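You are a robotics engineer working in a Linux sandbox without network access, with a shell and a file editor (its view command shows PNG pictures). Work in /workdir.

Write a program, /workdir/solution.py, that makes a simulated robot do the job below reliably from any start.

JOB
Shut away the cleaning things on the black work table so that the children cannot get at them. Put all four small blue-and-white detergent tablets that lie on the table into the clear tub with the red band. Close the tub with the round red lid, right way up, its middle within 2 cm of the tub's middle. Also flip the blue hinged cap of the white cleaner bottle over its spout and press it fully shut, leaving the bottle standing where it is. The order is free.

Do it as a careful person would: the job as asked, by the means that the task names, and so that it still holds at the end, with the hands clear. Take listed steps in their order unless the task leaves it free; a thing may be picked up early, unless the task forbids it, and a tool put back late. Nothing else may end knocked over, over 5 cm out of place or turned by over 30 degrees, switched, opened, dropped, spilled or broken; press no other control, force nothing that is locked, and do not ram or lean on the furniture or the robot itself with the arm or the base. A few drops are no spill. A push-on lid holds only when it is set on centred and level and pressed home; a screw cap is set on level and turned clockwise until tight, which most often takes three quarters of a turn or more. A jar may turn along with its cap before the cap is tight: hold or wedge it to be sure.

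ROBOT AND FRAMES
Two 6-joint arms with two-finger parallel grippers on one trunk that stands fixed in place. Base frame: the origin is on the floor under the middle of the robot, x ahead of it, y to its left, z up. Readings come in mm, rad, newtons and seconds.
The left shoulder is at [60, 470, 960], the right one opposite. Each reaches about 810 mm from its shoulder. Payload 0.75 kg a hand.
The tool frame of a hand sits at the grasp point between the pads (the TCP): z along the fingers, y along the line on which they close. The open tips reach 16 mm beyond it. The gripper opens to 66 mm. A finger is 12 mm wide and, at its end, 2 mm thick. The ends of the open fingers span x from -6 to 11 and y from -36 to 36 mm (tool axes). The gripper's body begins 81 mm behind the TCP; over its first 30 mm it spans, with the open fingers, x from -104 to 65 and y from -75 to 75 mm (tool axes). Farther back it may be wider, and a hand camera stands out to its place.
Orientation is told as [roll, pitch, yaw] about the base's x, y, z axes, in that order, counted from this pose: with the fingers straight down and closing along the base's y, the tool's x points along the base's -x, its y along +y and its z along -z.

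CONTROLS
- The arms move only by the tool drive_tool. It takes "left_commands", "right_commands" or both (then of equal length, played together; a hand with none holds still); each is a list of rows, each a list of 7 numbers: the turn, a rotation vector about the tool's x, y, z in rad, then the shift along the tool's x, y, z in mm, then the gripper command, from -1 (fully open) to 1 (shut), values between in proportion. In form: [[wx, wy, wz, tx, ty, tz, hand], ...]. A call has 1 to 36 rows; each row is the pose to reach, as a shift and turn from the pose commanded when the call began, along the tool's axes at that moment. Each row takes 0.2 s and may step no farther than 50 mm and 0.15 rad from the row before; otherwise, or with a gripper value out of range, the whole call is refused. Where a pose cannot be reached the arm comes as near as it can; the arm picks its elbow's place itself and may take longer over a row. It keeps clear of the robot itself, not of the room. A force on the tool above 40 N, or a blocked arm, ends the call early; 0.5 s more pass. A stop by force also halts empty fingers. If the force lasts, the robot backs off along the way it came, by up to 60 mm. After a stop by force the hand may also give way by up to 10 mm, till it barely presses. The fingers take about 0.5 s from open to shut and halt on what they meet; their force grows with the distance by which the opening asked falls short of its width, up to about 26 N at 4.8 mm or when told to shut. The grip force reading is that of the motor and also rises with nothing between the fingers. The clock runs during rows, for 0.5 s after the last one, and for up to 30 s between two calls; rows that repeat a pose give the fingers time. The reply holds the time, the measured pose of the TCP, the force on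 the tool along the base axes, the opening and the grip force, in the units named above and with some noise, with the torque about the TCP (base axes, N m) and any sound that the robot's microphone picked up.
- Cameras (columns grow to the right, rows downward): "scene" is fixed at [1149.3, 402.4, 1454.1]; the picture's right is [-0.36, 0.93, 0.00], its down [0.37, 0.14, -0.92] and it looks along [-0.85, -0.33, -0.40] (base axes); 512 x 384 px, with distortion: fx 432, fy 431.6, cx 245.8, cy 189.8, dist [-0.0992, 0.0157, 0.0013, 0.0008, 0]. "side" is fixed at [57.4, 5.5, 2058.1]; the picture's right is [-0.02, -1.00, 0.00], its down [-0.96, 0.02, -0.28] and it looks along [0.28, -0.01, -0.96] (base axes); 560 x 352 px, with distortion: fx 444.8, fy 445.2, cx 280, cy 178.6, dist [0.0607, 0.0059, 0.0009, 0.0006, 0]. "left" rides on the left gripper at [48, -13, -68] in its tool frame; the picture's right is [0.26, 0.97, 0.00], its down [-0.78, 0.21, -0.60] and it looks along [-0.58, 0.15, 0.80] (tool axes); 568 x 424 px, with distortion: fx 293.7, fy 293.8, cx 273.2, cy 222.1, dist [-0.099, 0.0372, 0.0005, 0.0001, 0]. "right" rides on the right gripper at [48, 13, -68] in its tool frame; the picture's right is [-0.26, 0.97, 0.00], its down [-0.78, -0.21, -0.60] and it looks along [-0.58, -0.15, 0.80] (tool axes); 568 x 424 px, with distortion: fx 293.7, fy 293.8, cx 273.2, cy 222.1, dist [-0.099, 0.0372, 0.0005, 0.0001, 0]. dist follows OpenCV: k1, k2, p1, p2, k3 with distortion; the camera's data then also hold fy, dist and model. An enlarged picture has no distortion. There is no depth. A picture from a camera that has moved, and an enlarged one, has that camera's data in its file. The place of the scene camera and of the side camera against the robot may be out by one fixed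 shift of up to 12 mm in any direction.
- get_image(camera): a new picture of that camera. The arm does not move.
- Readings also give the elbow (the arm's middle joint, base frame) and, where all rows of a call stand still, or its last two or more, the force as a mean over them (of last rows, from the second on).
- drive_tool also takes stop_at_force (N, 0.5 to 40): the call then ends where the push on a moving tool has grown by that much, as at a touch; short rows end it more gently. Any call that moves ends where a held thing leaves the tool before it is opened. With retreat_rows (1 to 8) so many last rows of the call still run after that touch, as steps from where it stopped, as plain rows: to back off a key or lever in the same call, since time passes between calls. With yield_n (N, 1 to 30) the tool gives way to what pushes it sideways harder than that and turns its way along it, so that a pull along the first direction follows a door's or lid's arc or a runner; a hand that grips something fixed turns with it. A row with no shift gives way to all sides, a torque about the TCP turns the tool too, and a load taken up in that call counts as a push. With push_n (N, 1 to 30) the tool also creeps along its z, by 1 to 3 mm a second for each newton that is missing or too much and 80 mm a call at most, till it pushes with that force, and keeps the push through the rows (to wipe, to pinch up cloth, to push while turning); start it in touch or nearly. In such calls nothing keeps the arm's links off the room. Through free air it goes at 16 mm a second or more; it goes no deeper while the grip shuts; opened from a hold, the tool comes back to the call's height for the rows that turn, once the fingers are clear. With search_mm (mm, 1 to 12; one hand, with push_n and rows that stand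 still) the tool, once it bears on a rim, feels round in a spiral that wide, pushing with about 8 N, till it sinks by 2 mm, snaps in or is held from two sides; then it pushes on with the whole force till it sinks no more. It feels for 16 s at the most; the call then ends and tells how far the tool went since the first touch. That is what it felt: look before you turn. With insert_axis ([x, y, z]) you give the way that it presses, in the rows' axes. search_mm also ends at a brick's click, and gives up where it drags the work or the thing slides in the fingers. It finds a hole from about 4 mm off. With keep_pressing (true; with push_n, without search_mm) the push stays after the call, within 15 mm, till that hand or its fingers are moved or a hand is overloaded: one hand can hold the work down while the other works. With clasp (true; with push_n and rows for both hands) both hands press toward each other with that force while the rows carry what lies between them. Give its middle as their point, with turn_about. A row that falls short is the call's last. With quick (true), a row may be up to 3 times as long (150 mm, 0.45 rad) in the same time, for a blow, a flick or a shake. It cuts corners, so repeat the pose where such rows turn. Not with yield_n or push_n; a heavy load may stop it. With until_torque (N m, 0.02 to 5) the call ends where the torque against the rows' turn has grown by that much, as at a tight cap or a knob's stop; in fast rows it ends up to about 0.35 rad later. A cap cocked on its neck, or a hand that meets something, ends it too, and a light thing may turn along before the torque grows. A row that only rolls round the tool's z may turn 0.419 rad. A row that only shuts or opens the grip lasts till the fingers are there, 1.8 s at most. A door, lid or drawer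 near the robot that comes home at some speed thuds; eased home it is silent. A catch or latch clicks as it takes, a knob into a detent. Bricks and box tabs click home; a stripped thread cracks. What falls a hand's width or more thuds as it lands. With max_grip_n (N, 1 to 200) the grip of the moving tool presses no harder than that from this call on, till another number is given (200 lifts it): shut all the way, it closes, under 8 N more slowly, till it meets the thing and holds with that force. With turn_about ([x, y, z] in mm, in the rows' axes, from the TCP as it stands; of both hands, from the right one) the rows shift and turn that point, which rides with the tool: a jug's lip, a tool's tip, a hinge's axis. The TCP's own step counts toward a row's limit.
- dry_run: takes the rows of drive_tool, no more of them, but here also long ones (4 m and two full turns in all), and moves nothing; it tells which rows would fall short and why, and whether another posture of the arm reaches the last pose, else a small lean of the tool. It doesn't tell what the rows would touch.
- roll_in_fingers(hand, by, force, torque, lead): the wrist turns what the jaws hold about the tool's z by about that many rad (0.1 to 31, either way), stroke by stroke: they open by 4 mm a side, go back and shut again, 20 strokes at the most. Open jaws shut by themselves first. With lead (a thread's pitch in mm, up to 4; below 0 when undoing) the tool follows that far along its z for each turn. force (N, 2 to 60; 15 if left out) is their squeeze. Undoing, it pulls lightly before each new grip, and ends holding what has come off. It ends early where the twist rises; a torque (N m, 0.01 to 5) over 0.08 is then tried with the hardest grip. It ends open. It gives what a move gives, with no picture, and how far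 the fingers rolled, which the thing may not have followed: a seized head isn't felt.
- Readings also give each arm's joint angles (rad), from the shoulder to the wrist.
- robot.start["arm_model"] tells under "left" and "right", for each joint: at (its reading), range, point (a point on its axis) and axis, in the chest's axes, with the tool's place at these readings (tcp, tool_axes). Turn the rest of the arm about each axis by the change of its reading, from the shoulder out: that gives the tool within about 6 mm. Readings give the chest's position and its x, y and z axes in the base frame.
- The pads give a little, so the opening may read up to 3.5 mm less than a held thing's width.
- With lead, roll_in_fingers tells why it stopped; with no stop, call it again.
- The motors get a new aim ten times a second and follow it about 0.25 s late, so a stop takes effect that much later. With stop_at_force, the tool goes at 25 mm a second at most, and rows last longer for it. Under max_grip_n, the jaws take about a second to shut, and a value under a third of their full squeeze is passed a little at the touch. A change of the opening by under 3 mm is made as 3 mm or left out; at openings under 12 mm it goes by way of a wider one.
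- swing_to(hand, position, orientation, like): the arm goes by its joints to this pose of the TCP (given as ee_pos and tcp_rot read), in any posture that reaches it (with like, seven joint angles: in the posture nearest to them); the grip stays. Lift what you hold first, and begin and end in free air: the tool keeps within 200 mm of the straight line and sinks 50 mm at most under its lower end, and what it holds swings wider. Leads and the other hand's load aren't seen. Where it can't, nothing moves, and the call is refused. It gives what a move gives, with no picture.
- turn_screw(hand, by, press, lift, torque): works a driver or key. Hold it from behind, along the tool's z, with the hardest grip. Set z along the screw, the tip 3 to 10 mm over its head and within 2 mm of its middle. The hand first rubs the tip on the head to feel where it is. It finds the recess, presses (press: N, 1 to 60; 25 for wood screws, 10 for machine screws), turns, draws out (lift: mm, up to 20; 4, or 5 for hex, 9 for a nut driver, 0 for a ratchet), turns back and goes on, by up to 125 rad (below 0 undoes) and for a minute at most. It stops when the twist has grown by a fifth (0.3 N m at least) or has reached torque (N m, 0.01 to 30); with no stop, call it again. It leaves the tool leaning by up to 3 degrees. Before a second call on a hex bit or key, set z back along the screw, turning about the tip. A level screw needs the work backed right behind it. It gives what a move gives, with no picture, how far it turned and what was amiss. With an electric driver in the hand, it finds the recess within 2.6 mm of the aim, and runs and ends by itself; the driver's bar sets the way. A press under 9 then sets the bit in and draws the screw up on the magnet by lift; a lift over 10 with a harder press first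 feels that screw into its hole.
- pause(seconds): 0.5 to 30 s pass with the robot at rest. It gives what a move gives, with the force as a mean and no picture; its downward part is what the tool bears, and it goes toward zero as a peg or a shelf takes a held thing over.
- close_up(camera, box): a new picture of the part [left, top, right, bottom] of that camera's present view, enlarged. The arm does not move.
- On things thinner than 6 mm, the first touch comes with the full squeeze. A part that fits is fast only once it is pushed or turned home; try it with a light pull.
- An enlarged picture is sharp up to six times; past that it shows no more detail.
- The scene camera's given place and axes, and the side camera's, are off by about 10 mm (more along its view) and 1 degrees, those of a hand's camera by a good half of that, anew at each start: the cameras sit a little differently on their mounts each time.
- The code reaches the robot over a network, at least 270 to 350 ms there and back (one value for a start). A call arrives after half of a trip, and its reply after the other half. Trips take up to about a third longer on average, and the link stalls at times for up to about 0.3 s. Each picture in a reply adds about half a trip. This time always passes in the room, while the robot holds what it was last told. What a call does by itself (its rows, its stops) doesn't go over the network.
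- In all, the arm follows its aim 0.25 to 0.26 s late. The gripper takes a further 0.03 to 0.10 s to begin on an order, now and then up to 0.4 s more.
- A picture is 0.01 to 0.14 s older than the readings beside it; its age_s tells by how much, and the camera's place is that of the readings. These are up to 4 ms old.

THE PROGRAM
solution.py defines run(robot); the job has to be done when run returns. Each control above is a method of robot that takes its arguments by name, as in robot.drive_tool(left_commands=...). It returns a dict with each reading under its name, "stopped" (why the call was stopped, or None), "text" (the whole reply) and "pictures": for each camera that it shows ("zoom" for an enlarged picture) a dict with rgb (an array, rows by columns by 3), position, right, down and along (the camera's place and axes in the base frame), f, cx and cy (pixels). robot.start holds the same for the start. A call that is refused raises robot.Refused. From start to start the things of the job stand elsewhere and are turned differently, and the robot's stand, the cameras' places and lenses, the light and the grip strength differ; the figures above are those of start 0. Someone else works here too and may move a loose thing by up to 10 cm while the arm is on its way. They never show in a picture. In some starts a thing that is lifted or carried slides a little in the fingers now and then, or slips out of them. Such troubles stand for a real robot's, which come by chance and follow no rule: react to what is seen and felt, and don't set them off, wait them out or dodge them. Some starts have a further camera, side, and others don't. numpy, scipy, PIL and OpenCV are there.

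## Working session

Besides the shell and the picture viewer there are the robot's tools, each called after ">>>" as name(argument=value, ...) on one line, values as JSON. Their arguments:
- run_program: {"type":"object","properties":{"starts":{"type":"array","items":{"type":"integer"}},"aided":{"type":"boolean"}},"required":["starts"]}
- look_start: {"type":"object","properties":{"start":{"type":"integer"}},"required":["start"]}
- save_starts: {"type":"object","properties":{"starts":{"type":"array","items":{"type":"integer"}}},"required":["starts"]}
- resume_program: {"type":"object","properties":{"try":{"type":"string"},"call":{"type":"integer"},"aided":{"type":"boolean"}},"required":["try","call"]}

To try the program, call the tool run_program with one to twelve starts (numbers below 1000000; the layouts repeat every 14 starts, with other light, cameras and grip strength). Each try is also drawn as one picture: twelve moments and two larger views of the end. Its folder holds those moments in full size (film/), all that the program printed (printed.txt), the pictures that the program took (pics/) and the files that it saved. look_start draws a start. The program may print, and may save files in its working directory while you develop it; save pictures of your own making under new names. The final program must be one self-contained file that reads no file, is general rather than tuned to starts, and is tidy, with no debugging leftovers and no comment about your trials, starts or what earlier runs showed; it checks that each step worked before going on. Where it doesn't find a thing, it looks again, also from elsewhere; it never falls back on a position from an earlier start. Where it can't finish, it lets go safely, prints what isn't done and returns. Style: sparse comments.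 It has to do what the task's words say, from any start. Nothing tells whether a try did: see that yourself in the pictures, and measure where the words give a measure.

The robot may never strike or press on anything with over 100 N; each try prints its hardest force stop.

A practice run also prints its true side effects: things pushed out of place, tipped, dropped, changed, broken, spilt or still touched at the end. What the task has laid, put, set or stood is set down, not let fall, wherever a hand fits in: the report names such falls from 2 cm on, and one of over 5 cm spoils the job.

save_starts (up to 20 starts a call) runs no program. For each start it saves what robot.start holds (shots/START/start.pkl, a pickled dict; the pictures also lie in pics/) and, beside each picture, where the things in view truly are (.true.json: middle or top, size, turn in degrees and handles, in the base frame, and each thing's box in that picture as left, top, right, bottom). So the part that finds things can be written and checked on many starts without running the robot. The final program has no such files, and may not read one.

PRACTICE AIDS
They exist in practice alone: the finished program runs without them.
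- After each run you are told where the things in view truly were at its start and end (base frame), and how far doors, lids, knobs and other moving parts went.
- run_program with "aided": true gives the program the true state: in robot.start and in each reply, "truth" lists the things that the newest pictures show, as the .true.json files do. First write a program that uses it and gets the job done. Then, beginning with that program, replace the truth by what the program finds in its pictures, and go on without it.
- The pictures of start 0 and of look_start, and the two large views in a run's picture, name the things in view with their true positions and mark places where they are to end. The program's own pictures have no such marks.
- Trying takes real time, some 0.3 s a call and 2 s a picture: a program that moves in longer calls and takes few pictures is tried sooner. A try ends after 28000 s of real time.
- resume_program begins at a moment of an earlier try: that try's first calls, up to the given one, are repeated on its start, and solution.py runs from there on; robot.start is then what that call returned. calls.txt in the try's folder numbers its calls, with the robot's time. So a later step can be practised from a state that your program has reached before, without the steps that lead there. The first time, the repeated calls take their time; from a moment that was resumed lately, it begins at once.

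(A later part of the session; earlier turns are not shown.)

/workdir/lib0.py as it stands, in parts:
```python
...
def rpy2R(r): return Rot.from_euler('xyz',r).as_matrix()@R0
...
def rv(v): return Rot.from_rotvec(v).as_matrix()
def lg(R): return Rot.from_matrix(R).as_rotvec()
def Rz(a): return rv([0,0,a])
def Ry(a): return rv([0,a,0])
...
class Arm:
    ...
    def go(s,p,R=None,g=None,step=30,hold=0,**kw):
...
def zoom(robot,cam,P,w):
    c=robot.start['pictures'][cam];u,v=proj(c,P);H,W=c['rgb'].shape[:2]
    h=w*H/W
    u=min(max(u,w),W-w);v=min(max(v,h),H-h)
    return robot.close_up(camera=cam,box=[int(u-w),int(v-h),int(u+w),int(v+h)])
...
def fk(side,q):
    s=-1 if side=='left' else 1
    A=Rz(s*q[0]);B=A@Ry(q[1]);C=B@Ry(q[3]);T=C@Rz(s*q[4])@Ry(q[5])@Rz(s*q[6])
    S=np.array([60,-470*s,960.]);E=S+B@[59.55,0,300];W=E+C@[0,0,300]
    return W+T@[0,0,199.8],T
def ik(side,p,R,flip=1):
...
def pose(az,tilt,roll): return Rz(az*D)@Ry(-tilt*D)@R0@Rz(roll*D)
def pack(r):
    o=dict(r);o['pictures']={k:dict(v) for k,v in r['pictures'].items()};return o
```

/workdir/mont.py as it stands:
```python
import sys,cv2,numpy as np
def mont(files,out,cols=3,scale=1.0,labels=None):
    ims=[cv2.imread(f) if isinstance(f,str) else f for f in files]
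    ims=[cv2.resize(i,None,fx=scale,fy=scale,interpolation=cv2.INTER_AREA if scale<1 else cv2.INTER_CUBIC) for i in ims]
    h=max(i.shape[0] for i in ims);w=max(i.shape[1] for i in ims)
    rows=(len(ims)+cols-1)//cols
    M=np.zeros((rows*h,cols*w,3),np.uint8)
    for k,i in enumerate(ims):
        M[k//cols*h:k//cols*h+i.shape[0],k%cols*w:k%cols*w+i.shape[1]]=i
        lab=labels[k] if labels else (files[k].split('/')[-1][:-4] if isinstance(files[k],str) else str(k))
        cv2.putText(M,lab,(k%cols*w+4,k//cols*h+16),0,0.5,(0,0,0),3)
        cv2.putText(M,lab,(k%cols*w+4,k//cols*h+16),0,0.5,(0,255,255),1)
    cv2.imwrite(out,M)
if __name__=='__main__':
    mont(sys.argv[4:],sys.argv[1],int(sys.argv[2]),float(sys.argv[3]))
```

```bash
cd /workdir; cat > ba0.py <<'E'
from lib0 import *
import sys,time
from scipy.optimize import least_squares
from scipy.sparse import lil_matrix
run=sys.argv[1]
log=pickle.load(open(run+'/log.pkl','rb'))[1:]
def camR(c): 
    M=np.c_[c['right'],c['down'],c['along']];u,_,v=np.linalg.svd(M);return u@v
def K(c): return np.array([[c['f'],0,c['cx']],[0,c['fy'],c['cy']],[0,0,1]])
def und(c,p): return cv2.undistortPoints(np.float64(p).reshape(-1,1,2),K(c),c['dist']).reshape(-1,2)
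cams=[o['pictures'][o['side']] for o in log]
masks={}
for side in('left','right'):
    G=np.array([cv2.cvtColor(o['pictures'][side]['rgb'],cv2.COLOR_RGB2GRAY) for o in log if o['side']==side],np.float32)
    m=np.percentile(G,92,axis=0)<75
    masks[side]=255*(cv2.dilate(m.astype(np.uint8),np.ones((15,15)))==0).astype(np.uint8)
cv2.imwrite('v/m.png',np.hstack([masks['left'],masks['right']]))
sift=cv2.SIFT_create(1500,contrastThreshold=0.015)
F=[]
for o,c in zip(log,cams):
    g=cv2.cvtColor(c['rgb'],cv2.COLOR_RGB2GRAY);g=np.uint8(255*(g/255.)**.6)
    k,d=sift.detectAndCompute(g,masks[o['side']])
    d=np.sqrt(d/d.sum(1,keepdims=True))
    F.append((und(c,[a.pt for a in k]),d))
print([len(f[0]) for f in F])
bf=cv2.BFMatcher();pairs=[]
for i in range(len(F)):
    for j in range(i):
        m=[a for a,b in bf.knnMatch(F[i][1],F[j][1],k=2) if a.distance<.75*b.distance]
        if len(m)<25: continue
        a=F[i][0][[x.queryIdx for x in m]];b=F[j][0][[x.trainIdx for x in m]]
        E,ok=cv2.findEssentialMat(a,b,np.eye(3),cv2.USAC_MAGSAC,.999,1/294)
        if E is None or ok.sum()<25: continue
        ok=ok.ravel()>0;pairs.append((i,j,a[ok],b[ok]))
print(len(pairs),sum(len(p[2]) for p in pairs))
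anch=[]
for i,(o,c) in enumerate(zip(log,cams)):
    for t in o['truth']:
        if t['name'] in('detergent tablet','sour cherry') and 'box' in t:
            b=t['box']
            if min(b)>0 and b[2]<568 and b[3]<424: anch.append((i,t['centre'],und(c,[[(b[0]+b[2])/2,(b[1]+b[3])/2]])[0],t['name']))
print(len(anch))
pickle.dump((pairs,anch,[(camR(c),c['position']) for c in cams]),open(run+'/pairs.pkl','wb'))
E
time python3 ba0.py runs/005_start12; time python3 ba0.py runs/005_start6; python3 -c "
import pickle
from lib0 import *
log=pickle.load(open('runs/005_start12/log.pkl','rb'))
print(log[3]['truth'][:3])
for o in log[1:60:4]:
    s=o['side'];c=o['pictures'][s];R=rpy2R(o[s+'_tcp_rot']);p,T=fk(s,o[s+'_joint angles']);print(s,(R.T@(c['position']-o[s+'_ee_pos'])).round(1),(R.T@c['along']).round(3),(R.T@c['right']).round(3),(p-o[s+'_ee_pos']).round(1),(lg(T@R.T)/D).round(1))
"
```

```text
[1260, 1314, 1371, 1346, 1325, 1342, 1337, 1315, 1343, 1306, 1262, 1333, 1291, 1286, 1299, 1270, 1249, 1303, 1333, 1309, 1278, 1177, 1188, 1173, 1335, 1269, 1260, 1293, 1347, 1313, 1311, 1312, 1338, 1338, 1371, 1246, 1244, 1195, 1207, 1305, 1336, 1352, 1207, 1344, 1305, 1252, 1284, 1214, 1273, 1303, 1269, 1336, 1311, 1304, 1318, 1339]
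566 55865
0
[1251, 1326, 1340, 1340, 1308, 1342, 1314, 1333, 1355, 1349, 1317, 1347, 1341, 1351, 1361, 1348, 1257, 1311, 1328, 1316, 1313, 1271, 1266, 1249, 1169, 1328, 1296, 1332, 1395, 1316, 1314, 1316, 1317, 1370, 1374, 1306, 1302, 1137, 1275, 1371, 1277, 1285, 1155, 1250, 1236, 1139, 1230, 1208, 1233, 1271, 1292, 1332, 1273, 1269, 1263, 1312]
388 44517
0
[{'name': 'detergent tablet', 'centre': [346.0, 118.0, 936.0], 'size': [34.0, 23.0, 16.0], 'yaw': -16.0, 'tilt': 0, 'foot_top_z': [928.0, 944.0]}, {'name': 'detergent tub', 'centre': [597.0, 101.0, 966.0], 'size': [136.0, 136.0, 75.0], 'yaw': 5.0, 'tilt': 0, 'foot_top_z': [928.0, 1003.0]}, {'name': 'detergent tablet', 'centre': [345.0, 24.0, 936.0], 'size': [34.0, 23.0, 16.0], 'yaw': -141.0, 'tilt': 0, 'foot_top_z': [928.0, 944.0]}]
left [ 48.1 -12.1 -67.5] [-0.576  0.152  0.803] [0.255 0.967 0.   ] [-0.3 -0.2 -0.1] [-0.   0.1 -0.1]
left [ 47.8 -13.8 -67.8] [-0.577  0.155  0.802] [ 0.257  0.966 -0.002] [0.1 0.3 0.2] [-0.1 -0.1  0.1]
left [ 48.5 -12.7 -68.2] [-0.578  0.152  0.801] [0.256 0.967 0.001] [0.1 0.4 0.1] [-0.  -0.  -0.1]
left [ 48.2 -11.9 -67.8] [-0.577  0.152  0.802] [0.256 0.967 0.001] [ 0.4  0.2 -0.1] [-0.   0.1 -0. ]
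left [ 48.1 -12.1 -67.7] [-0.578  0.152  0.802] [0.255 0.967 0.   ] [-0.3  0.1  0.2] [ 0.1  0.1 -0.1]
left [ 48.4 -12.1 -67.7] [-0.577  0.154  0.802] [ 0.257  0.966 -0.001] [-0.  -0.  -0.7] [0.1 0.2 0. ]
left [ 48.5 -12.5 -67.6] [-0.578  0.154  0.801] [0.257 0.966 0.   ] [-0.3  0.1 -0.3] [-0.   0.1  0. ]
left [ 48.3 -12.2 -67.6] [-0.578  0.152  0.802] [0.255 0.967 0.   ] [-0.2  0.1  0.1] [ 0.1  0.  -0.2]
left [ 47.7 -11.2 -68. ] [-0.577  0.152  0.802] [0.256 0.967 0.001] [ 0.2  0.1 -0.3] [ 0.1  0.  -0.1]
left [ 48.1 -13.1 -69. ] [-0.577  0.153  0.802] [0.257 0.966 0.001] [ 0.2  0.5 -0.6] [0.1 0.1 0. ]
right [ 48.   12.6 -68.2] [-0.577 -0.152  0.802] [-0.256  0.967 -0.001] [-0.4  0.   0.3] [0. 0. 0.]
right [ 48.   12.5 -68.2] [-0.576 -0.153  0.803] [-0.256  0.967  0.001] [-0.  -0.1  0.3] [ 0.1  0.1 -0. ]
right [ 47.6  13.  -68.4] [-0.576 -0.153  0.803] [-0.256  0.967  0.   ] [ 0.2 -0.4  0.4] [ 0. -0. -0.]
right [ 48.   12.7 -68.3] [-0.576 -0.155  0.802] [-0.256  0.967  0.002] [-0.2 -0.2  0.1] [-0.1 -0.   0. ]
real	0m28.333s
user	0m47.688s
sys	0m0.789s

real	0m27.796s
user	0m47.218s
sys	0m0.743s
```

```bash
cd /workdir; cat > ba1.py <<'E'
from lib0 import *
import sys,time
import scipy.sparse as sp
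run=sys.argv[1]
log=pickle.load(open(run+'/log.pkl','rb'))[1:]
pairs,_,P0=pickle.load(open(run+'/pairs.pkl','rb'))
cams=[o['pictures'][o['side']] for o in log];N=len(cams)
def K(c): return np.array([[c['f'],0,c['cx']],[0,c['fy'],c['cy']],[0,0,1]])
def und(c,p): return cv2.undistortPoints(np.float64(p).reshape(-1,1,2),K(c),c['dist']).reshape(-1,2)
par={}
def fnd(a):
    while par.setdefault(a,a)!=a: par[a]=par[par[a]];a=par[a]
    return a
for i,j,a,b in pairs:
    for u,v in zip(a,b): par[fnd((i,*u))]=fnd((j,*v))
tr={}
for k in list(par): tr.setdefault(fnd(k),[]).append(k)
tr=[t for t in tr.values() if len(t)>=3 and len({k[0] for k in t})==len(t)]
ci=np.array([k[0] for t in tr for k in t]);pi=np.array([n for n,t in enumerate(tr) for k in t]);uv=np.array([k[1:] for t in tr for k in t])
M=len(tr);print(M,len(ci))
R=np.array([p[0] for p in P0]);C=np.array([p[1] for p in P0])
# inverse depth points anchored in fixed frames
first=np.r_[True,pi[1:]!=pi[:-1]]
A0=C[ci[first]].copy();B0=R[ci[first]].copy()
X=np.c_[uv[first],np.full(M,1.0)]
ray=np.einsum('nij,nj->ni',B0,np.c_[uv[first],np.ones(M)])
X[:,2]=np.clip(400*-ray[:,2]/(A0[:,2]-928),0.1,5)
tabs=np.array([t['centre'] for t in pickle.load(open(run+'/log.pkl','rb'))[0]['truth'] if t['name']=='detergent tablet'])
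def skew(v): 
    S=np.zeros(v.shape[:-1]+(3,3));S[...,0,1]=-v[...,2];S[...,0,2]=v[...,1];S[...,1,0]=v[...,2];S[...,1,2]=-v[...,0];S[...,2,0]=-v[...,1];S[...,2,1]=v[...,0];return S
def anchors():
    out=[]
    for i,c in enumerate(cams):
        g=c['rgb'][...,2].astype(float)
        for T in tabs:
            d=R[i].T@(T-C[i])
            if d[2]<100 or np.abs(d[:2]/d[2]).max()>.9: continue
            u=cv2.projectPoints(d[None],np.zeros(3),np.zeros(3),K(c),c['dist'])[0].ravel();w=int(45*294/d[2])
            x,y=int(u[0])-w,int(u[1])-w
            if x<0 or y<0 or x+2*w>568 or y+2*w>424: continue
            s=g[y:y+2*w,x:x+2*w];m=(s>.5*(np.median(s)+np.percentile(s,97))).astype(np.uint8)
            n,l,st,ce=cv2.connectedComponentsWithStats(m)
            k=1+st[1:,4].argmax();ar=st[k,4]*(d[2]/294)**2*(d[2]/np.linalg.norm(d))
            if 700<ar<1300 and st[k,0]>0 and st[k,1]>0 and st[k,0]+st[k,2]<2*w and st[k,1]+st[k,3]<2*w: out.append((i,T,und(c,ce[k]+[x,y])[0]))
    return out
an=[]
for it in range(45):
    if it in(15,25): an=anchors();print('anchors',len(an))
    sig=max(.5,8*.75**it)/294
    w=np.einsum('nij,nj->ni',B0,np.c_[X[:,:2],np.ones(M)])[pi]+X[pi,2:]*(A0[pi]-C[ci])/400
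    y=np.einsum('nji,nj->ni',R[ci],w);y[:,2]=np.maximum(y[:,2],.05);r=y[:,:2]/y[:,2:]-uv
    Jp=np.zeros((len(ci),2,3));Jp[:,0,0]=Jp[:,1,1]=1/y[:,2];Jp[:,:,2]=-y[:,:2]/y[:,2:]**2
    Jw=Jp@R[ci].transpose(0,2,1)
    Jc=np.concatenate([Jw@skew(w),-Jw*X[pi,2][:,None,None]/400],2)
    Jx=Jw@np.concatenate([B0[pi][:,:,:2],((A0[pi]-C[ci])/400)[:,:,None]],2)
    W=1/(sig**2+(r**2).sum(1))
    V=np.zeros((M,3,3));np.add.at(V,pi,W[:,None,None]*Jx.transpose(0,2,1)@Jx);V+=np.eye(3)*3;Vi=np.linalg.inv(V)
    U=np.zeros((N,6,6));np.add.at(U,ci,W[:,None,None]*Jc.transpose(0,2,1)@Jc)
    gc=np.zeros((N,6));np.add.at(gc,ci,np.einsum('n,nij,ni->nj',W,Jc,r));gx=np.zeros((M,3));np.add.at(gx,pi,np.einsum('n,nij,ni->nj',W,Jx,r))
    E=W[:,None,None]*Jc.transpose(0,2,1)@Jx
    rows=(ci[:,None,None]*6+np.arange(6)[None,:,None]+np.zeros((1,1,3),int)).ravel();cols=(pi[:,None,None]*3+np.arange(3)[None,None,:]+np.zeros((1,6,1),int)).ravel()
    Es=sp.csr_matrix((E.ravel(),(rows,cols)),(6*N,3*M));EV=sp.csr_matrix(((E@Vi[pi]).ravel(),(rows,cols)),(6*N,3*M))
    pw=np.r_[[1/(6*D)**2]*3,[1/20**2]*3]*(.05 if an else 1)
    for i in range(N):
        U[i]+=np.diag(pw);gc[i]+=pw*np.r_[lg(R[i]@P0[i][0].T),C[i]-P0[i][1]]
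    ar=[]
    for i,T,u in an:
        ww=T-C[i];yy=R[i].T@ww;rr=yy[:2]/yy[2]-u;J=np.c_[np.eye(2),-yy[:2]/yy[2]]/yy[2]@R[i].T;J=np.c_[J@skew(ww),-J];wt=1/((1/294)**2+rr@rr);U[i]+=wt*J.T@J;gc[i]+=wt*J.T@rr;ar.append(np.linalg.norm(rr)*294)
    S=sp.block_diag(list(U)).toarray()-(EV@Es.T).toarray()
    dc=-np.linalg.solve(S,gc.ravel()-EV@gx.ravel());dx=-np.einsum('nij,nj->ni',Vi,gx+(Es.T@dc).reshape(M,3))
    dc=dc.reshape(N,6);R=rv(dc[:,:3])@R;C+=dc[:,3:];X+=dx
    if it%11==0: print(it,np.median(np.linalg.norm(r,axis=1))*294,np.median(ar) if ar else '')
Pw=A0+np.einsum('nij,nj->ni',B0,np.c_[X[:,:2],np.ones(M)])*400/X[:,2:]
m=(abs(Pw[:,2]-928)<10)&(Pw[:,0]>330)&(Pw[:,0]<700)
for k in range(5):
    co=np.linalg.lstsq(np.c_[Pw[m,:2]-[450,0],np.ones(m.sum())],Pw[m,2],rcond=None)[0];e=Pw[:,2]-np.c_[Pw[:,:2]-[450,0],np.ones(M)]@co;m&=abs(e)<max(1.5,6-k)
print('plane',co,m.sum())
sd=np.sqrt(np.diag(np.linalg.inv(S))).reshape(N,6)
pickle.dump((R,C,sd,Pw),open(run+'/true.pkl','wb'))
if len(sys.argv)>2:
  for i,o in enumerate(log):
    s=o['side'];Rt=rpy2R(o[s+'_tcp_rot']);dR=R[i]@P0[i][0].T;pt=C[i]+dR@(o[s+'_ee_pos']-P0[i][1])
    print(i,s[0],np.round(o[s+'_joint angles'],2)[[0,1,3,4,5,6]],'rot',(lg(dR)/D).round(1),'tool',(Rt.T@lg(dR)/D).round(1),'tcp',(pt-o[s+'_ee_pos']).round(1),sd[i,3:].max().round(1))
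E
time python3 ba1.py runs/005_start12 1; python3 ba1.py runs/005_start6
```

```text
4026 20442
0 10.329098955089552 
11 0.17765463535719933 
anchors 30
22 0.17186855315851993 0.3257501352138449
anchors 32
33 0.1717233053458996 0.3143287708799476
44 0.17158658798590198 0.31011466368968593
plane [-4.85293981e-03 -1.54512276e-03  9.27451172e+02] 1266
0 l [ 0.03 -0.08  1.6  -0.    1.62  0.02] rot [-1.2 -2.2  3.2] tool [ 1.1 -2.2 -3.2] tcp [-6.5 -7.1  6.2] 2.2
1 l [ 0.44  0.34  0.81  0.14  1.62 -0.86] rot [-2.7 -0.3  2.9] tool [-0.7 -2.1 -3.3] tcp [-8.4  4.   4.3] 1.8
2 l [ 0.28 -0.1   1.54 -0.    1.86 -0.28] rot [-1.2 -1.8  3.2] tool [ 0.5 -2.3 -3. ] tcp [-8.  -3.9  6.7] 2.1
3 l [ 0.89  0.1   0.97  0.02  1.92 -1.51] rot [-2.3 -0.1  2.8] tool [-1.8 -1.  -3. ] tcp [-0.2  4.2  6.5] 1.8
4 l [ 0.73 -0.45  1.77  0.09  1.56 -1.48] rot [-2.4  0.   3.1] tool [-1.8 -1.1 -3.3] tcp [-1.4  6.1  6. ] 2.1
5 l [ 0.29 -0.3   1.45  0.02  2.08 -0.82] rot [-1.2 -1.6  3. ] tool [-0.8 -2.  -2.9] tcp [-6.5  2.   6.8] 2.6
6 l [ 0.34 -0.34  1.54  0.02  1.98 -0.72] rot [-1.5 -1.5  3. ] tool [-0.5 -2.1 -2.9] tcp [-7.2  1.1  7. ] 2.5
7 l [ 0.34 -0.36  1.55  0.02  1.98 -0.72] rot [-1.6 -1.5  3. ] tool [-0.5 -2.2 -2.9] tcp [-7.3  1.2  6.7] 2.6
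8 l [ 1.13  0.09  1.04 -0.24  1.52 -0.04] rot [-3.6  0.9  1.7] tool [ 1.2 -2.3 -3.2] tcp [-15.3  -0.9   3.3] 1.8
9 l [ 1.08  0.21  1.   -0.18  1.45  0.22] rot [-3.6  0.8  1.9] tool [ 1.7 -2.  -3.3] tcp [-16.1  -3.4   4.4] 1.6
10 l [ 0.06  0.    1.23  0.07  1.45 -0.03] rot [-2.6 -1.7  2.7] tool [ 1.  -2.2 -3.4] tcp [-8.9 -6.   5.7] 2.0
11 l [ 0.78 -0.54  1.94 -0.15  1.4   0.06] rot [-3.4 -0.3  2.4] tool [ 1.4 -2.1 -3.3] tcp [-14.2  -4.4   5.1] 2.2
12 l [ 0.18 -0.04  1.18  0.    1.81 -0.21] rot [-2.  -1.7  2.8] tool [ 0.6 -2.2 -3. ] tcp [-8.9 -4.6  6.4] 2.1
13 l [ 1.03  0.11  1.31 -0.06  1.68 -0.64] rot [-2.5 -0.   3. ] tool [-0.3 -2.3 -3.1] tcp [-9.3  2.2  5.9] 1.4
14 l [ 1.03  0.15  1.3  -0.05  1.68 -0.65] rot [-2.5 -0.1  3. ] tool [-0.3 -2.3 -3.1] tcp [-9.4  1.8  6. ] 1.4
15 l [ 1.04  0.11  1.31 -0.06  1.67 -0.65] rot [-2.6 -0.   3. ] tool [-0.3 -2.3 -3.1] tcp [-9.2  2.   5.9] 1.4
16 l [ 0.48  0.35  1.08 -0.02  1.74  0.31] rot [-2.1 -1.6  3.1] tool [ 1.8 -1.8 -3.1] tcp [-9.3 -9.4  5.8] 1.3
17 l [ 0.3  -0.19  1.67 -0.06  1.43  0.53] rot [-2.5 -1.9  2.8] tool [ 2.1 -1.5 -3.3] tcp [ -7.2 -11.5   6.7] 1.8
18 l [ 0.86 -0.11  1.62 -0.07  1.52 -1.01] rot [-2.6 -0.3  3. ] tool [-1.1 -1.9 -3.3] tcp [-6.4  3.8  6.1] 1.6
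19 l [ 0.33  0.05  1.2  -0.    1.74 -1.35] rot [-1.9 -1.4  2.9] tool [-1.6 -1.3 -3.1] tcp [-4.   6.2  6. ] 2.0
20 l [ 0.02 -0.57  1.69  0.02  1.67 -0.22] rot [-2.2 -2.   2.6] tool [ 0.6 -2.3 -3.2] tcp [-9.2 -4.7  6.2] 2.7
21 l [ 0.65 -0.36  2.1  -0.12  0.76  0.13] rot [-3.9 -0.1  2.1] tool [ 1.3 -2.1 -3.8] tcp [-14.8  -3.8   4. ] 1.7
22 l [ 0.66 -0.34  2.1  -0.13  0.76  0.14] rot [-3.9 -0.1  2.2] tool [ 1.3 -2.1 -3.7] tcp [-14.8  -4.    4.2] 1.7
23 l [ 0.65 -0.34  2.12 -0.12  0.74  0.13] rot [-3.9 -0.1  2.2] tool [ 1.3 -2.1 -3.7] tcp [-14.7  -3.9   4.2] 1.7
24 l [ 0.35 -0.26  1.89 -0.01  1.38 -0.34] rot [-2.2 -1.4  3.2] tool [ 0.4 -2.3 -3.4] tcp [-10.4  -2.6   6. ] 2.1
25 l [ 1.01 -0.17  1.53 -0.05  1.32 -0.65] rot [-3.2  1.   2.4] tool [-0.3 -2.3 -3.4] tcp [-10.1   4.1   4.5] 1.6
26 l [ 0.21  0.07  1.18  0.04  1.4  -0.08] rot [-2.9 -1.4  2.6] tool [ 0.9 -2.2 -3.4] tcp [-10.5  -5.5   5.1] 1.9
27 l [ 0.18 -0.68  1.89 -0.07  1.68 -0.28] rot [-2.2 -1.9  2.6] tool [ 0.5 -2.3 -3.1] tcp [-9.8 -4.2  6.3] 2.8
28 l [ 0.77 -0.2   1.77 -0.04  1.55  0.51] rot [-2.6 -0.9  3.1] tool [ 2.2 -1.5 -3.2] tcp [-12.   -9.9   6.4] 1.8
29 l [ 1.1   0.03  1.49 -0.08  1.46 -1.21] rot [-2.6  0.4  2.9] tool [-1.5 -1.6 -3.3] tcp [-3.9  4.1  6.2] 1.3
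30 l [ 1.1   0.06  1.48 -0.08  1.46 -1.21] rot [-2.6  0.3  3. ] tool [-1.5 -1.6 -3.3] tcp [-4.   3.8  6.5] 1.3
31 l [ 1.1   0.03  1.49 -0.07  1.45 -1.21] rot [-2.6  0.4  2.9] tool [-1.5 -1.7 -3.3] tcp [-3.9  4.   6.2] 1.3
32 l [ 0.24  0.09  1.14 -0.2   1.32  0.84] rot [-3.1 -2.2  1.8] tool [ 2.4 -0.8 -3.3] tcp [ -5.2 -14.2   6.2] 2.0
33 l [ 0.92 -0.05  1.63 -0.05  1.54  0.17] rot [-2.7 -0.4  3.1] tool [ 1.6 -2.  -3.2] tcp [-13.9  -5.3   6.3] 1.6
34 l [ 0.05 -0.41  1.71  0.01  1.79  0.09] rot [-1.4 -2.1  3. ] tool [ 1.3 -2.1 -3.1] tcp [-5.8 -7.7  7.3] 2.5
35 l [ 1.35 -0.6   2.43 -1.31  0.73 -0.04] rot [-2.9  3.3 -1.1] tool [ 1.1 -2.5 -3.6] tcp [-13.3   7.   -5.1] 1.9
36 l [ 1.53 -0.14  2.59  1.15 -1.03 -2.2 ] rot [-3.1  0.8  2.6] tool [-1.2  2.  -3.4] tcp [-3.1 19.4  0.5] 1.9
37 l [ 0.65 -0.24  2.38 -0.14 -0.35 -1.46] rot [-4.2  1.   0.8] tool [-1.9 -0.  -3.9] tcp [-4.6 12.1  2.8] 1.4
38 l [ 0.65 -0.26  2.15 -2.98 -0.25  1.39] rot [-0.6  4.8  1.8] tool [ 3.2 -0.4 -3.9] tcp [-12.   16.2  -9.5] 1.4
39 r [ 0.04 -0.37  1.51  0.04  1.76  0.33] rot [-2.6 -1.1  1.5] tool [ 1.8 -1.5 -2.1] tcp [-6.5 -2.3 -1.8] 2.6
40 r [0.55 0.2  1.27 0.01 1.92 0.45] rot [-1.  -1.6  2.1] tool [ 1.5 -1.7 -1.6] tcp [-4.1 -3.6  1. ] 1.9
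41 r [ 0.45 -0.26  1.58 -0.    1.82  0.22] rot [-1.4 -1.5  1.9] tool [ 1.7 -1.1 -1.9] tcp [-2.8 -5.7  0.3] 2.2
42 r [-0.04  0.03  1.56  0.15  1.2  -0.54] rot [-2.8 -0.3  2.7] tool [ 1.4  0.8 -3.6] tcp [-4.3 -6.3 -3.7] 3.1
43 r [ 0.44 -0.43  1.81  0.02  1.67  0.09] rot [-1.6 -1.5  2.1] tool [ 1.8 -0.8 -2.3] tcp [-1.5 -7.  -0.4] 2.3
44 r [ 0.37  0.46  0.88 -0.04  1.66  0.62] rot [-2.1 -1.9  2. ] tool [ 1.3 -2.2 -2.3] tcp [-7.1 -1.  -2.3] 2.1
45 r [ 0.35  0.37  1.12 -0.03  1.48  0.56] rot [-2.2 -1.8  2.4] tool [ 1.4 -2.1 -2.8] tcp [-7.1 -1.4 -2.4] 2.2
46 r [ 0.34  0.33  1.14 -0.02  1.46  0.55] rot [-2.3 -1.9  2.3] tool [ 1.3 -2.  -2.8] tcp [-6.8 -1.4 -3. ] 2.2
47 r [ 0.32 -0.12  1.89  0.19  0.94 -1.7 ] rot [-3.1 -0.5  3.1] tool [-1.2  1.4 -4. ] tcp [ 7.6 -3.3 -0.1] 2.6
48 r [ 0.42  0.3   1.16  0.04  1.81 -1.1 ] rot [-1.6 -0.4  2.1] tool [ 0.5  1.8 -1.8] tcp [ 6.1 -6.6 -1.8] 2.4
49 r [ 0.47 -0.33  1.69  0.01  1.63 -0.7 ] rot [-1.8 -0.8  2.1] tool [ 1.2  1.1 -2.3] tcp [ 5.2 -8.5  0.3] 2.4
50 r [ 0.03 -0.18  1.66  0.18  1.34 -1.13] rot [-2.8  0.   2.4] tool [ 0.3  1.9 -3.1] tcp [ 1.9 -8.1 -2. ] 3.0
51 r [-0.13 -1.02  2.44  0.01  1.07  0.57] rot [-4.  -0.6  1.9] tool [ 1.  -2.  -3.9] tcp [-7.1 -0.  -2.8] 2.6
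52 r [ 0.1  -0.56  1.92  0.06  1.56 -0.74] rot [-2.3 -0.3  2.1] tool [ 1.3  1.3 -2.6] tcp [ 0.1 -9.7 -0. ] 2.7
53 r [ 0.11 -0.54  1.9   0.05  1.57 -0.74] rot [-2.3 -0.3  2.1] tool [ 1.3  1.3 -2.5] tcp [ 0.3 -9.8 -0. ] 2.7
54 r [ 0.1  -0.56  1.91  0.06  1.57 -0.74] rot [-2.3 -0.2  2.1] tool [ 1.2  1.3 -2.5] tcp [ 0.3 -9.9  0.1] 2.7
55 r [-0.15 -0.43  1.78  0.04  1.73 -0.21] rot [-2.3 -0.2  1.9] tool [ 2.2 -0.  -2.1] tcp [-7.2 -6.   0.1] 2.8
3864 18534
0 10.944598062663658 
11 0.18751866133223835 
anchors 13
22 0.18055860542976912 0.3565392998986471
anchors 10
33 0.1806240900157475 0.2583522226376077
44 0.18060097041386894 0.25446193874567036
plane [-2.54346712e-03 -2.34782815e-04  9.26810801e+02] 1224
real	0m4.502s
user	0m4.628s
sys	0m0.167s
```

```bash
cd /workdir; cat > fit0.py <<'E'
from lib0 import *
import sys
from scipy.optimize import least_squares
np.set_printoptions(linewidth=200,suppress=True)
def camR(c): 
    M=np.c_[c['right'],c['down'],c['along']];u,_,v=np.linalg.svd(M);return u@v
def grav(side,q):
    s=-1 if side=='left' else 1
    A=Rz(s*q[0]);B=A@Ry(q[1]);C=B@Ry(q[3]);C2=C@Rz(s*q[4]);T=C2@Ry(q[5])
    S=np.zeros(3);E=B@[59.55,0,300];W=E+C@[0,0,300];G=W+T@[0,0,90]
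    ms=[(.8,E*.7),(.75,(E+W)/2),(.75,G)]
    tq=lambda ax,P,k:sum(m*9.81*np.cross(c-P,[0,0,-1])@ax for m,c in ms[k:])/1000
    return np.array([0,tq(A[:,1],S,0),0,tq(A[:,1],E,1),tq(s*C[:,2],W,2),tq(C2[:,1],W,2),0])
J=[0,1,3,4,5,6]
def model(side,q,x,Rc,pc):
    q=np.array(q);dq=np.zeros(7);dq[J]=x[:6]*D
    g=grav(side,q);dq[[1,3,4,5]]+=x[12:16]*D*g[[1,3,4,5]]
    dq[J]+=x[22:28]*D*q[J]
    dq[[1,3,4,5]]+=x[28:32]*D*np.tanh(g[[1,3,4,5]]/.1)
    p,T=fk(side,q+dq);S=np.array([60,470*(1 if side=='left' else -1),960])
    B=rv(x[16:19]*D);return B@(p+T@(pc+x[6:9])-S)*(1+x[32]/100)+S+x[19:22],B@T@rv(x[9:12]*D)@Rc
for run in sys.argv[1:]:
  log=pickle.load(open(run+'/log.pkl','rb'))[1:];R,C,sd,_=pickle.load(open(run+'/true.pkl','rb'))
  for side in('left','right'):
    I=[i for i,o in enumerate(log) if o['side']==side]
    Rt=[rpy2R(log[i][side+'_tcp_rot']) for i in I];cs=[log[i]['pictures'][side] for i in I]
    Rc=Rot.from_matrix([a.T@camR(c) for a,c in zip(Rt,cs)]).mean().as_matrix();pc=np.mean([a.T@(c['position']-log[i][side+'_ee_pos']) for a,c,i in zip(Rt,cs,I)],0)
    Q=[]
    for i,c in zip(I,cs):
        T=camR(c)@Rc.T;q0=np.array(log[i][side+'_joint angles']);q,_=ik(side,c['position']-T@pc,T,np.sign(q0[5]));Q.append(q)
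    for name,free in(('off+mount',range(12)),('+base',[*range(12),*range(16,22),32]),('+grav',[*range(22),32]),('+gain',[*range(28),32]),('+lash',[*range(22),*range(28,33)]),('all',range(33))):
        free=list(free)
        def res(v,raw=False):
            x=np.zeros(33);x[free]=v;e=[]
            for i,q in zip(I,Q):
                p,T=model(side,q,x,Rc,pc);e.append(np.r_[p-C[i],lg(T@R[i].T)/D*5])
            return np.array(e) if raw else np.r_[np.ravel(e),v*.05]
        s=least_squares(res,np.zeros(len(free)),loss='soft_l1');e=res(s.x,True);x=np.zeros(33);x[free]=s.x
        print(run[-2:],side,name,'rms mm',np.sqrt((e[:,:3]**2).sum(1).mean()).round(2),'deg',(np.sqrt((e[:,3:]**2).sum(1).mean())/5).round(2),'off',x[:6].round(1),'cam',x[6:9].round(1),x[9:12].round(1),'g',x[12:16].round(2),'base',x[16:22].round(1),x[32].round(2),x[22:32].round(1) if len(free)>23 else '')
        if name=='+grav' and side=='left': print(e[-5:].round(1))
E
python3 fit0.py runs/005_start12 runs/005_start6
```

```text
12 left off+mount rms mm 2.5 deg 0.18 off [ 0.4 -0.7  1.   0.8 -2.4  3.1] cam [ 8.8 -5.4 -8. ] [ 0.2  0.  -0.4] g [0. 0. 0. 0.] base [0. 0. 0. 0. 0. 0.] 0.0 
12 left +base rms mm 0.31 deg 0.05 off [-0.   0.1  0.1  0.8 -2.6  3. ] cam [ 9.1 -5.6 -6.8] [ 0.3  0.  -0.2] g [0. 0. 0. 0.] base [ 0.   0.1  0.  -6.4  1.7  1.9] 0.1 
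12 left +grav rms mm 0.31 deg 0.05 off [ 0.   0.1  0.3  0.8 -2.6  3. ] cam [ 9.1 -5.6 -6.8] [ 0.3  0.  -0.2] g [-0.   -0.04 -0.14  0.04] base [ 0.   0.1  0.  -6.5  1.8  1.8] 0.12 
[[-0.2 -0.1 -0.3  0.1 -0.  -0.1]
 [ 0.1 -0.4  0.1 -0.2  0.1  0.1]
 [ 0.  -0.3 -0.1  0.  -0.   0.1]
 [-0.2  0.2 -0.1 -0.3  0.1 -0.1]
 [-0.4 -0.3 -0.2 -0.6  0.5 -0.5]]
12 left +gain rms mm 0.3 deg 0.04 off [-0.  -0.1  0.4  0.8 -2.6  3. ] cam [ 9.1 -5.6 -6.9] [ 0.3  0.  -0.2] g [ 0.03 -0.06 -0.14  0.01] base [ 0.   0.1  0.  -6.4  1.8  1.9] 0.11 [ 0.  -0.2 -0.   0.  -0.   0.   0.   0.   0.   0. ]
12 left +lash rms mm 0.3 deg 0.05 off [-0.  -0.   0.1  0.8 -2.6  3. ] cam [ 9.1 -5.6 -6.8] [ 0.3  0.  -0.2] g [-0.   -0.04 -0.24  0.01] base [ 0.   0.1 -0.  -6.4  1.8  1.8] 0.12 [0.  0.  0.  0.  0.  0.  0.1 0.1 0.  0. ]
12 left all rms mm 0.3 deg 0.04 off [-0.  -0.1  0.2  0.8 -2.6  3. ] cam [ 9.1 -5.6 -6.8] [ 0.3  0.  -0.2] g [ 0.03 -0.06 -0.17 -0.05] base [ 0.   0.2  0.  -6.4  1.7  1.9] 0.11 [ 0.  -0.2 -0.   0.  -0.   0.   0.1  0.2  0.   0. ]
12 right off+mount rms mm 2.23 deg 0.27 off [ 1.3  0.3 -0.2 -2.9 -0.3 -2.6] cam [ 7.8 -2.8 -0.6] [-0.7 -0.5  1.3] g [0. 0. 0. 0.] base [0. 0. 0. 0. 0. 0.] 0.0 
12 right +base rms mm 0.22 deg 0.05 off [ 0.3 -0.2 -0.2 -2.7 -0.4 -3.4] cam [ 8.4 -3.8  0.7] [-0.8 -0.6  1.5] g [0. 0. 0. 0.] base [-0.3  0.7  0.3 -1.3  4.9  2.6] -0.33 
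12 right +grav rms mm 0.21 deg 0.04 off [ 0.3 -0.2 -0.2 -2.7 -0.4 -3.4] cam [ 8.4 -3.8  0.5] [-0.8 -0.6  1.5] g [-0.01  0.    0.01 -0.05] base [-0.4  0.7  0.3 -1.5  4.8  2.2] -0.3 
12 right +gain rms mm 0.21 deg 0.04 off [ 0.3  0.1 -0.5 -2.7 -0.3 -3.4] cam [ 8.5 -3.8  0.9] [-0.8 -0.6  1.5] g [-0.05 -0.01 -0.31 -0.1 ] base [-0.3  0.7  0.3 -1.3  4.8  2.7] -0.43 [ 0.   0.3  0.1 -0.2 -0.   0.   0.   0.   0.   0. ]
12 right +lash rms mm 0.22 deg 0.04 off [ 0.3 -0.2 -0.2 -2.7 -0.4 -3.4] cam [ 8.4 -3.8  0.7] [-0.8 -0.6  1.5] g [-0.01  0.04 -0.22 -0.05] base [-0.4  0.7  0.3 -1.5  4.7  2.3] -0.3 [ 0.   0.   0.   0.   0.   0.   0.  -0.2  0.   0. ]
12 right all rms mm 0.21 deg 0.04 off [ 0.3 -0.3 -0.1 -2.7 -0.4 -3.4] cam [ 8.5 -3.8  0.9] [-0.8 -0.6  1.5] g [ 0.05 -0.11 -0.64 -0.24] base [-0.3  0.6  0.3 -1.2  4.9  3.1] -0.48 [ 0.  -0.2  0.2 -0.2 -0.   0.   0.  -0.1  0.1  0. ]
t6 left off+mount rms mm 4.52 deg 0.14 off [-0.9 -1.5  1.6  3.9 -2.5  4. ] cam [-2.8 -0.7  3. ] [-0.3  0.5 -2.8] g [0. 0. 0. 0.] base [0. 0. 0. 0. 0. 0.] 0.0 
t6 left +base rms mm 0.33 deg 0.07 off [-0.5  0.1 -0.2  3.7 -2.6  4.3] cam [-2.5 -1.5  3.8] [-0.2  0.5 -2.4] g [0. 0. 0. 0.] base [-0.2  0.2  0.5 -8.3  5.7  0.7] -0.06 
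t6 left +grav rms mm 0.32 deg 0.07 off [-0.5  0.1 -0.1  3.7 -2.6  4.3] cam [-2.5 -1.5  3.8] [-0.2  0.6 -2.4] g [-0.   -0.03 -0.23  0.04] base [-0.1  0.2  0.5 -8.4  5.9  0.7] -0.03 
[[ 0.2  0.  -0.   0.   0.1 -0.1]
 [ 0.1 -0.3 -0.2 -0.8 -0.1  0.1]
 [ 0.1 -0.2 -0.3 -0.5 -0.2  0. ]
 [-0.1  0.6  0.4 -0.   0.  -0.1]
 [-0.4  0.2  0.2  0.2  0.3 -0.1]]
t6 left +gain rms mm 0.33 deg 0.06 off [-0.5 -0.1 -0.1  3.7 -2.5  4.3] cam [-2.5 -1.5  3.8] [-0.2  0.6 -2.4] g [ 0.04 -0.06 -0.25 -0.03] base [-0.1  0.2  0.5 -8.3  5.7  1. ] -0.12 [ 0.  -0.2  0.   0.  -0.  -0.   0.   0.   0.   0. ]
t6 left +lash rms mm 0.32 deg 0.07 off [-0.5 -0.4 -0.   3.7 -2.6  4.3] cam [-2.5 -1.5  3.8] [-0.2  0.6 -2.4] g [-0.   -0.03 -0.26  0.09] base [-0.1  0.2  0.5 -8.4  5.9  0.7] -0.04 [ 0.   0.   0.   0.   0.   0.   0.4 -0.   0.  -0. ]
t6 left all rms mm 0.33 deg 0.06 off [-0.5 -0.4 -0.   3.7 -2.5  4.3] cam [-2.5 -1.5  3.9] [-0.2  0.6 -2.4] g [ 0.04 -0.06 -0.21 -0.04] base [-0.1  0.2  0.5 -8.3  5.7  1. ] -0.12 [ 0.  -0.2  0.   0.  -0.   0.   0.3 -0.  -0.   0. ]
t6 right off+mount rms mm 2.28 deg 0.14 off [ 1.   1.  -1.1 -3.3  1.9  3.6] cam [-3.1  5.3  6.9] [ 0.   0.4 -1.4] g [0. 0. 0. 0.] base [0. 0. 0. 0. 0. 0.] 0.0 
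t6 right +base rms mm 0.36 deg 0.09 off [ 0.5 -0.   0.1 -3.1  1.6  3.2] cam [-2.   4.5  5.2] [ 0.   0.3 -0.9] g [0. 0. 0. 0.] base [-0.3  0.1  0.5  4.4  0.9 -0.4] 0.38 
t6 right +grav rms mm 0.36 deg 0.09 off [ 0.5  0.  -0.2 -3.1  1.7  3.2] cam [-2.   4.5  5. ] [ 0.   0.3 -0.9] g [-0.    0.07 -0.21 -0.25] base [-0.3  0.1  0.5  4.4  1.  -0.8] 0.37 
t6 right +gain rms mm 0.34 deg 0.08 off [ 0.5 -0.5  0.3 -3.1  0.9  3.2] cam [-2.1  4.5  4.8] [-0.   0.3 -0.9] g [0.11 0.02 2.86 0.24] base [-0.3  0.1  0.5  4.5  0.9  0.2] 0.37 [ 0.  -0.6 -0.   1.9  0.3  0.   0.   0.   0.   0. ]
t6 right +lash rms mm 0.34 deg 0.08 off [ 0.5  0.  -0.1 -3.1  1.6  3.2] cam [-2.   4.5  4.7] [-0.   0.3 -0.9] g [ 0.    0.06  1.84 -0.9 ] base [-0.3  0.2  0.5  4.3  1.  -0.9] 0.38 [ 0.   0.   0.   0.   0.   0.  -0.1 -0.1 -0.3  0.1]
t6 right all rms mm 0.33 deg 0.08 off [ 0.5 -0.8  0.4 -3.1  1.2  3.2] cam [-2.1  4.4  4.5] [-0.   0.3 -0.9] g [ 0.18 -0.13  3.58 -0.74] base [-0.3  0.2  0.5  4.3  1.   0. ] 0.38 [-0.  -1.   0.   1.5  0.1  0.  -0.   0.4 -0.2  0.1]
```

```bash
cd /workdir; cat lib0.py > solution.py; cat >> solution.py <<'E'
def run(robot):
    log=[]
    sc=robot.start['pictures']['scene']
    for side in ('left','right'):
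        A=Arm(robot,side);sg=1 if side=='left' else -1
        if side=='left':
            p=np.array([380,380,1180.]);d=sc['position']-(p+[0,0,60]);az=np.arctan2(d[1],d[0])/D;el=np.arctan2(d[2],np.hypot(*d[:2]))/D
            for roll,g in((0,-1),(90,-1),(90,1),(-90,-1),(0,1)):
                R=pose(az,el,roll)
                A.go(p,R,g=g,hold=3)
                r=zoom(robot,'scene',A.p-70*A.R[:,2],125);log.append(('shape',pack(A.last),pack(r)))
            r=A.go([380,380,1500],pose(0,-10,0),g=-1);print(r['text'])
            r=robot.swing_to(hand=side,position=[300,470,1158],orientation=[0,0,0],like=[0,-.337,0,1.583,0,1.9,0]);A=Arm(robot,side);print(r['text'][:200])
        A.go([380,470*sg,1300],pose(0,75,0),g=-1)
        for g in(-1,-.5,0,.5,1):
            A.go(A.cp,g=g,hold=5);r=robot.get_image(camera=side);log.append((side,pack(A.last),pack(r)))
    pickle.dump(log,open('log.pkl','wb'))
E
```

```text
(no output)
```

>>> run_program(starts=[12])

```text
start 12: the program ran to its end; ended at 60 s after 34 calls; force stops 0; side effects: none; picture: runs/006_start12/film.png
truly, at the start (base frame, mm): detergent tablet middle [346.0, 118.0, 936.0], turned -16.0 degrees; detergent tub middle [597.0, 101.0, 966.0], turned 5.0 degrees; detergent tablet middle [345.0, 24.0, 936.0], turned -141.0 degrees; detergent tablet middle [620.0, 215.0, 936.0], turned -156.0 degrees; detergent tablet middle [383.0, -94.0, 936.0], turned 93.0 degrees; red tub lid middle [434.0, 346.0, 937.0], turned 81.0 degrees; cream cleaner flip lid middle [580.0, -70.0, 1142.0], turned to 150.0 degrees (shut 0.0, open 150.0); brass pestle middle [625.0, 635.0, 998.0], turned -90.0 degrees; sour cherry middle [643.0, 401.0, 942.0], turned -90.0 degrees; sour cherry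 middle [643.0, 378.0, 942.0], turned -90.0 degrees; saucer middle [655.0, 390.0, 937.0], turned -90.0 degrees; sour cherry middle [666.0, 401.0, 942.0], turned -90.0 degrees; side plate middle [670.0, -455.0, 937.0], turned -90.0 degrees; sour cherry middle [666.0, 378.0, 942.0], turned -90.0 degrees; brass mortar middle [690.0, 540.0, 964.0], turned -90.0 degrees
truly, at the end (base frame, mm): detergent tablet middle [346.0, 118.0, 936.0], turned -16.0 degrees; detergent tub middle [597.0, 101.0, 966.0], turned 5.0 degrees; detergent tablet middle [345.0, 24.0, 936.0], turned -141.0 degrees; detergent tablet middle [620.0, 215.0, 936.0], turned -156.0 degrees; detergent tablet middle [383.0, -94.0, 936.0], turned 93.0 degrees; red tub lid middle [434.0, 346.0, 937.0], turned 81.0 degrees; cream cleaner flip lid middle [580.0, -70.0, 1142.0], turned to 150.0 degrees (shut 0.0, open 150.0); brass pestle middle [625.0, 635.0, 998.0], turned -90.0 degrees
truly, parts that move: cream cleaner flip lid turns from 0 (shut) to 150 (open) degrees: 150 at the start, 150 to 150 on the way, 150 at the end; cherry stoner plunger slides from 0 (shut) to 22 (open) mm: -0 at the start, -0 to -0 on the way, -0 at the end
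   0.  -255.6] [  1.4 -14.4   6.6] F [-16.5   3.7 -21.7] open 66.0 None [] t 24.1
time: 24.1
left_ee_pos: [378.2, 380.0, 1244.4]
left_tcp_rot: [0.009, -0.077, 0.117]
left_ft_force: [-16.5, 3.7, -21.7]
left_ft_torque: [-0.02, -0.44, 0.07]
left_opening: 66.0
left_finger_force: 0.1
left_joint angles: [0.298, 0.086, 0.0, 0.799, -0.047, 2.19, 0.387]
left_elbow: [140.9, 444.9, 1254.2]
left hand out of reach, approached as far as the arm can: row 3 (row 3: joint 5 at its end (1 is at the shoulder); short by 23.0 mm and 0.017 rad)
right_ee_pos: [300.2, -469.9, 1158.3]
right_tcp_rot: [-0.002, 0.009, -0.002]
right_ft_force: [-0.4, -1.2, -0.1]
right_ft_torque: [0.02, -0.03, 0.0]
right_opening: 66.0
right_finger_force: 0.1
right_joint angles: [0.002, -0.337, 0.0, 1.585, -0.002, 1.902, 0.002]
right_elbow: [16.9, -470.2, 1262.9]
left joints allow a turn about the tool's z of: [3.316, -2.618]
chest position: [0.1, -0.0, 959.9]
chest axes: [[1.0, 0.0, 0.0], [0.0, 1.0, 0.0], [0.0, 0.0, 1.0]]
time: 26.1
left_ee_pos: [304.3, 469.5, 1153.2]
left_tcp_rot: [0.003, 0.03, 0.007]
left_ft_force: [12.6, -1.7, 11.4]
left_ft_torque: [0.1, 0.43, 0.06]
left_opening: 66.0
left_finger_force: 0.1
left_joi
left cmd [ 380.  470. 1300.] err [ 3.6 -0.3 -6.9] [0.1 1.3 0.2] F [ 7.8 -0.5 11. ] open 66.0 None [] t 29.3
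left cmd [ 380.  470. 1300.] err [ 3.7 -0.5 -6.8] [-0.2  1.2  0.1] F [ 6.5 -2.4  9.4] open 66.0 None [] t 31.4
left cmd [ 380.  470. 1300.] err [ 3.6 -0.2 -6.8] [0.1 1.1 0.2] F [7.5 1.8 9.2] open 50.0 None [] t 34.3
left cmd [ 380.  470. 1300.] err [ 3.3  0.  -6.9] [0.3 1.1 0.4] F [ 4.4  2.3 -1.2] open 33.0 None [] t 37.0
left cmd [ 380.  470. 1300.] err [ 3.1 -0.3 -7. ] [0.1 1.1 0.3] F [ 7.3 -0.4  8. ] open 17.0 None [] t 39.8
left cmd [ 380.  470. 1300.] err [ 3.2 -0.3 -6.7] [0.1 0.9 0.3] F [5.8 1.5 7.6] open 0.0 None [] t 42.6
right cmd [ 380. -470. 1300.] err [ 2.3 -0.6 -2.6] [-0.2  1.  -0.2] F [ 9.  -2.1 10.7] open 66.0 None [] t 46.2
right cmd [ 380. -470. 1300.] err [ 2.6 -0.6 -2.6] [-0.3  0.8 -0.1] F [ 7.2 -1.9  8.8] open 66.0 None [] t 48.3
right cmd [ 380. -470. 1300.] err [ 2.4 -0.4 -2.1] [-0.2  0.6 -0.3] F [ 7.3 -2.5  8.7] open 50.0 None [] t 51.2
right cmd [ 380. -470. 1300.] err [ 2.6  0.9 -2.9] [-0.   0.5  0.2] F [ 5.7 -0.7  2.3] open 33.0 None [] t 54.0
right cmd [ 380. -470. 1300.] err [ 2.2  1.  -3.1] [0.1 0.6 0.2] F [ 3.8  1.9 -1.2] open 17.0 None [] t 56.9
right cmd [ 380. -470. 1300.] err [ 1.9  1.  -3.1] [0.2 0.7 0.2] F [ 3.6  2.4 -0.2] open 0.0 None [] t 59.5
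```

```bash
cd /workdir; cat > t.py <<'E'
from lib0 import *
from mont import mont
log=pickle.load(open('runs/006_start12/log.pkl','rb'))
ims=[]
for k,a,r in log[:5]:
    c=r['pictures']['zoom'];R=rpy2R(a['left_tcp_rot']);p=np.array(a['left_ee_pos'])
    v=R.T@(c['position']-p);ax=1 if abs(v[0])>abs(v[1]) else 0
    print(v/np.linalg.norm(v))
    S=2.;U,V=np.meshgrid(np.arange(-140,140,1/S),np.arange(-230,50,1/S))
    P=p+U[...,None]*R[:,ax]+V[...,None]*R[:,2]-c['position']
    x=P@c['right']/(P@c['along'])*c['f']+c['cx'];y=P@c['down']/(P@c['along'])*c['f']+c['cy']
    im=cv2.remap(c['rgb'][...,::-1],np.float32(x),np.float32(y),cv2.INTER_CUBIC);im=np.uint8(255*(im/255.)**.6)
    for u in range(-140,140,20):
        cv2.line(im,(int((u+140)*S),0),(int((u+140)*S),560),(0,160,0),1);cv2.putText(im,str(u),(int((u+140)*S)-10,555),0,.35,(0,0,255),1)
    for u in range(-220,50,20):
        cv2.line(im,(0,int((u+230)*S)),(560,int((u+230)*S)),(0,160,0),1);cv2.putText(im,str(u),(0,int((u+230)*S)),0,.35,(0,0,255),1)
    ims.append(im)
mont(ims[:4],'v/a.png',2,1.2)
mont([r['pictures'][k]['rgb'][...,::-1].copy() for k,a,r in log[5:] if a[k+'_opening']>60 or a[k+'_opening']<5 or 30<a[k+'_opening']<40],'v/b.png',3,.9)
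E
python3 t.py
```

```text
[-0.99697783  0.00134293 -0.07767493]
[-2.71992328e-04  9.97088173e-01 -7.62568149e-02]
[-2.54878540e-04  9.97105247e-01 -7.60332903e-02]
[-0.00587307 -0.9971237  -0.07556339]
[-0.99739388 -0.0027897  -0.0720948 ]
```

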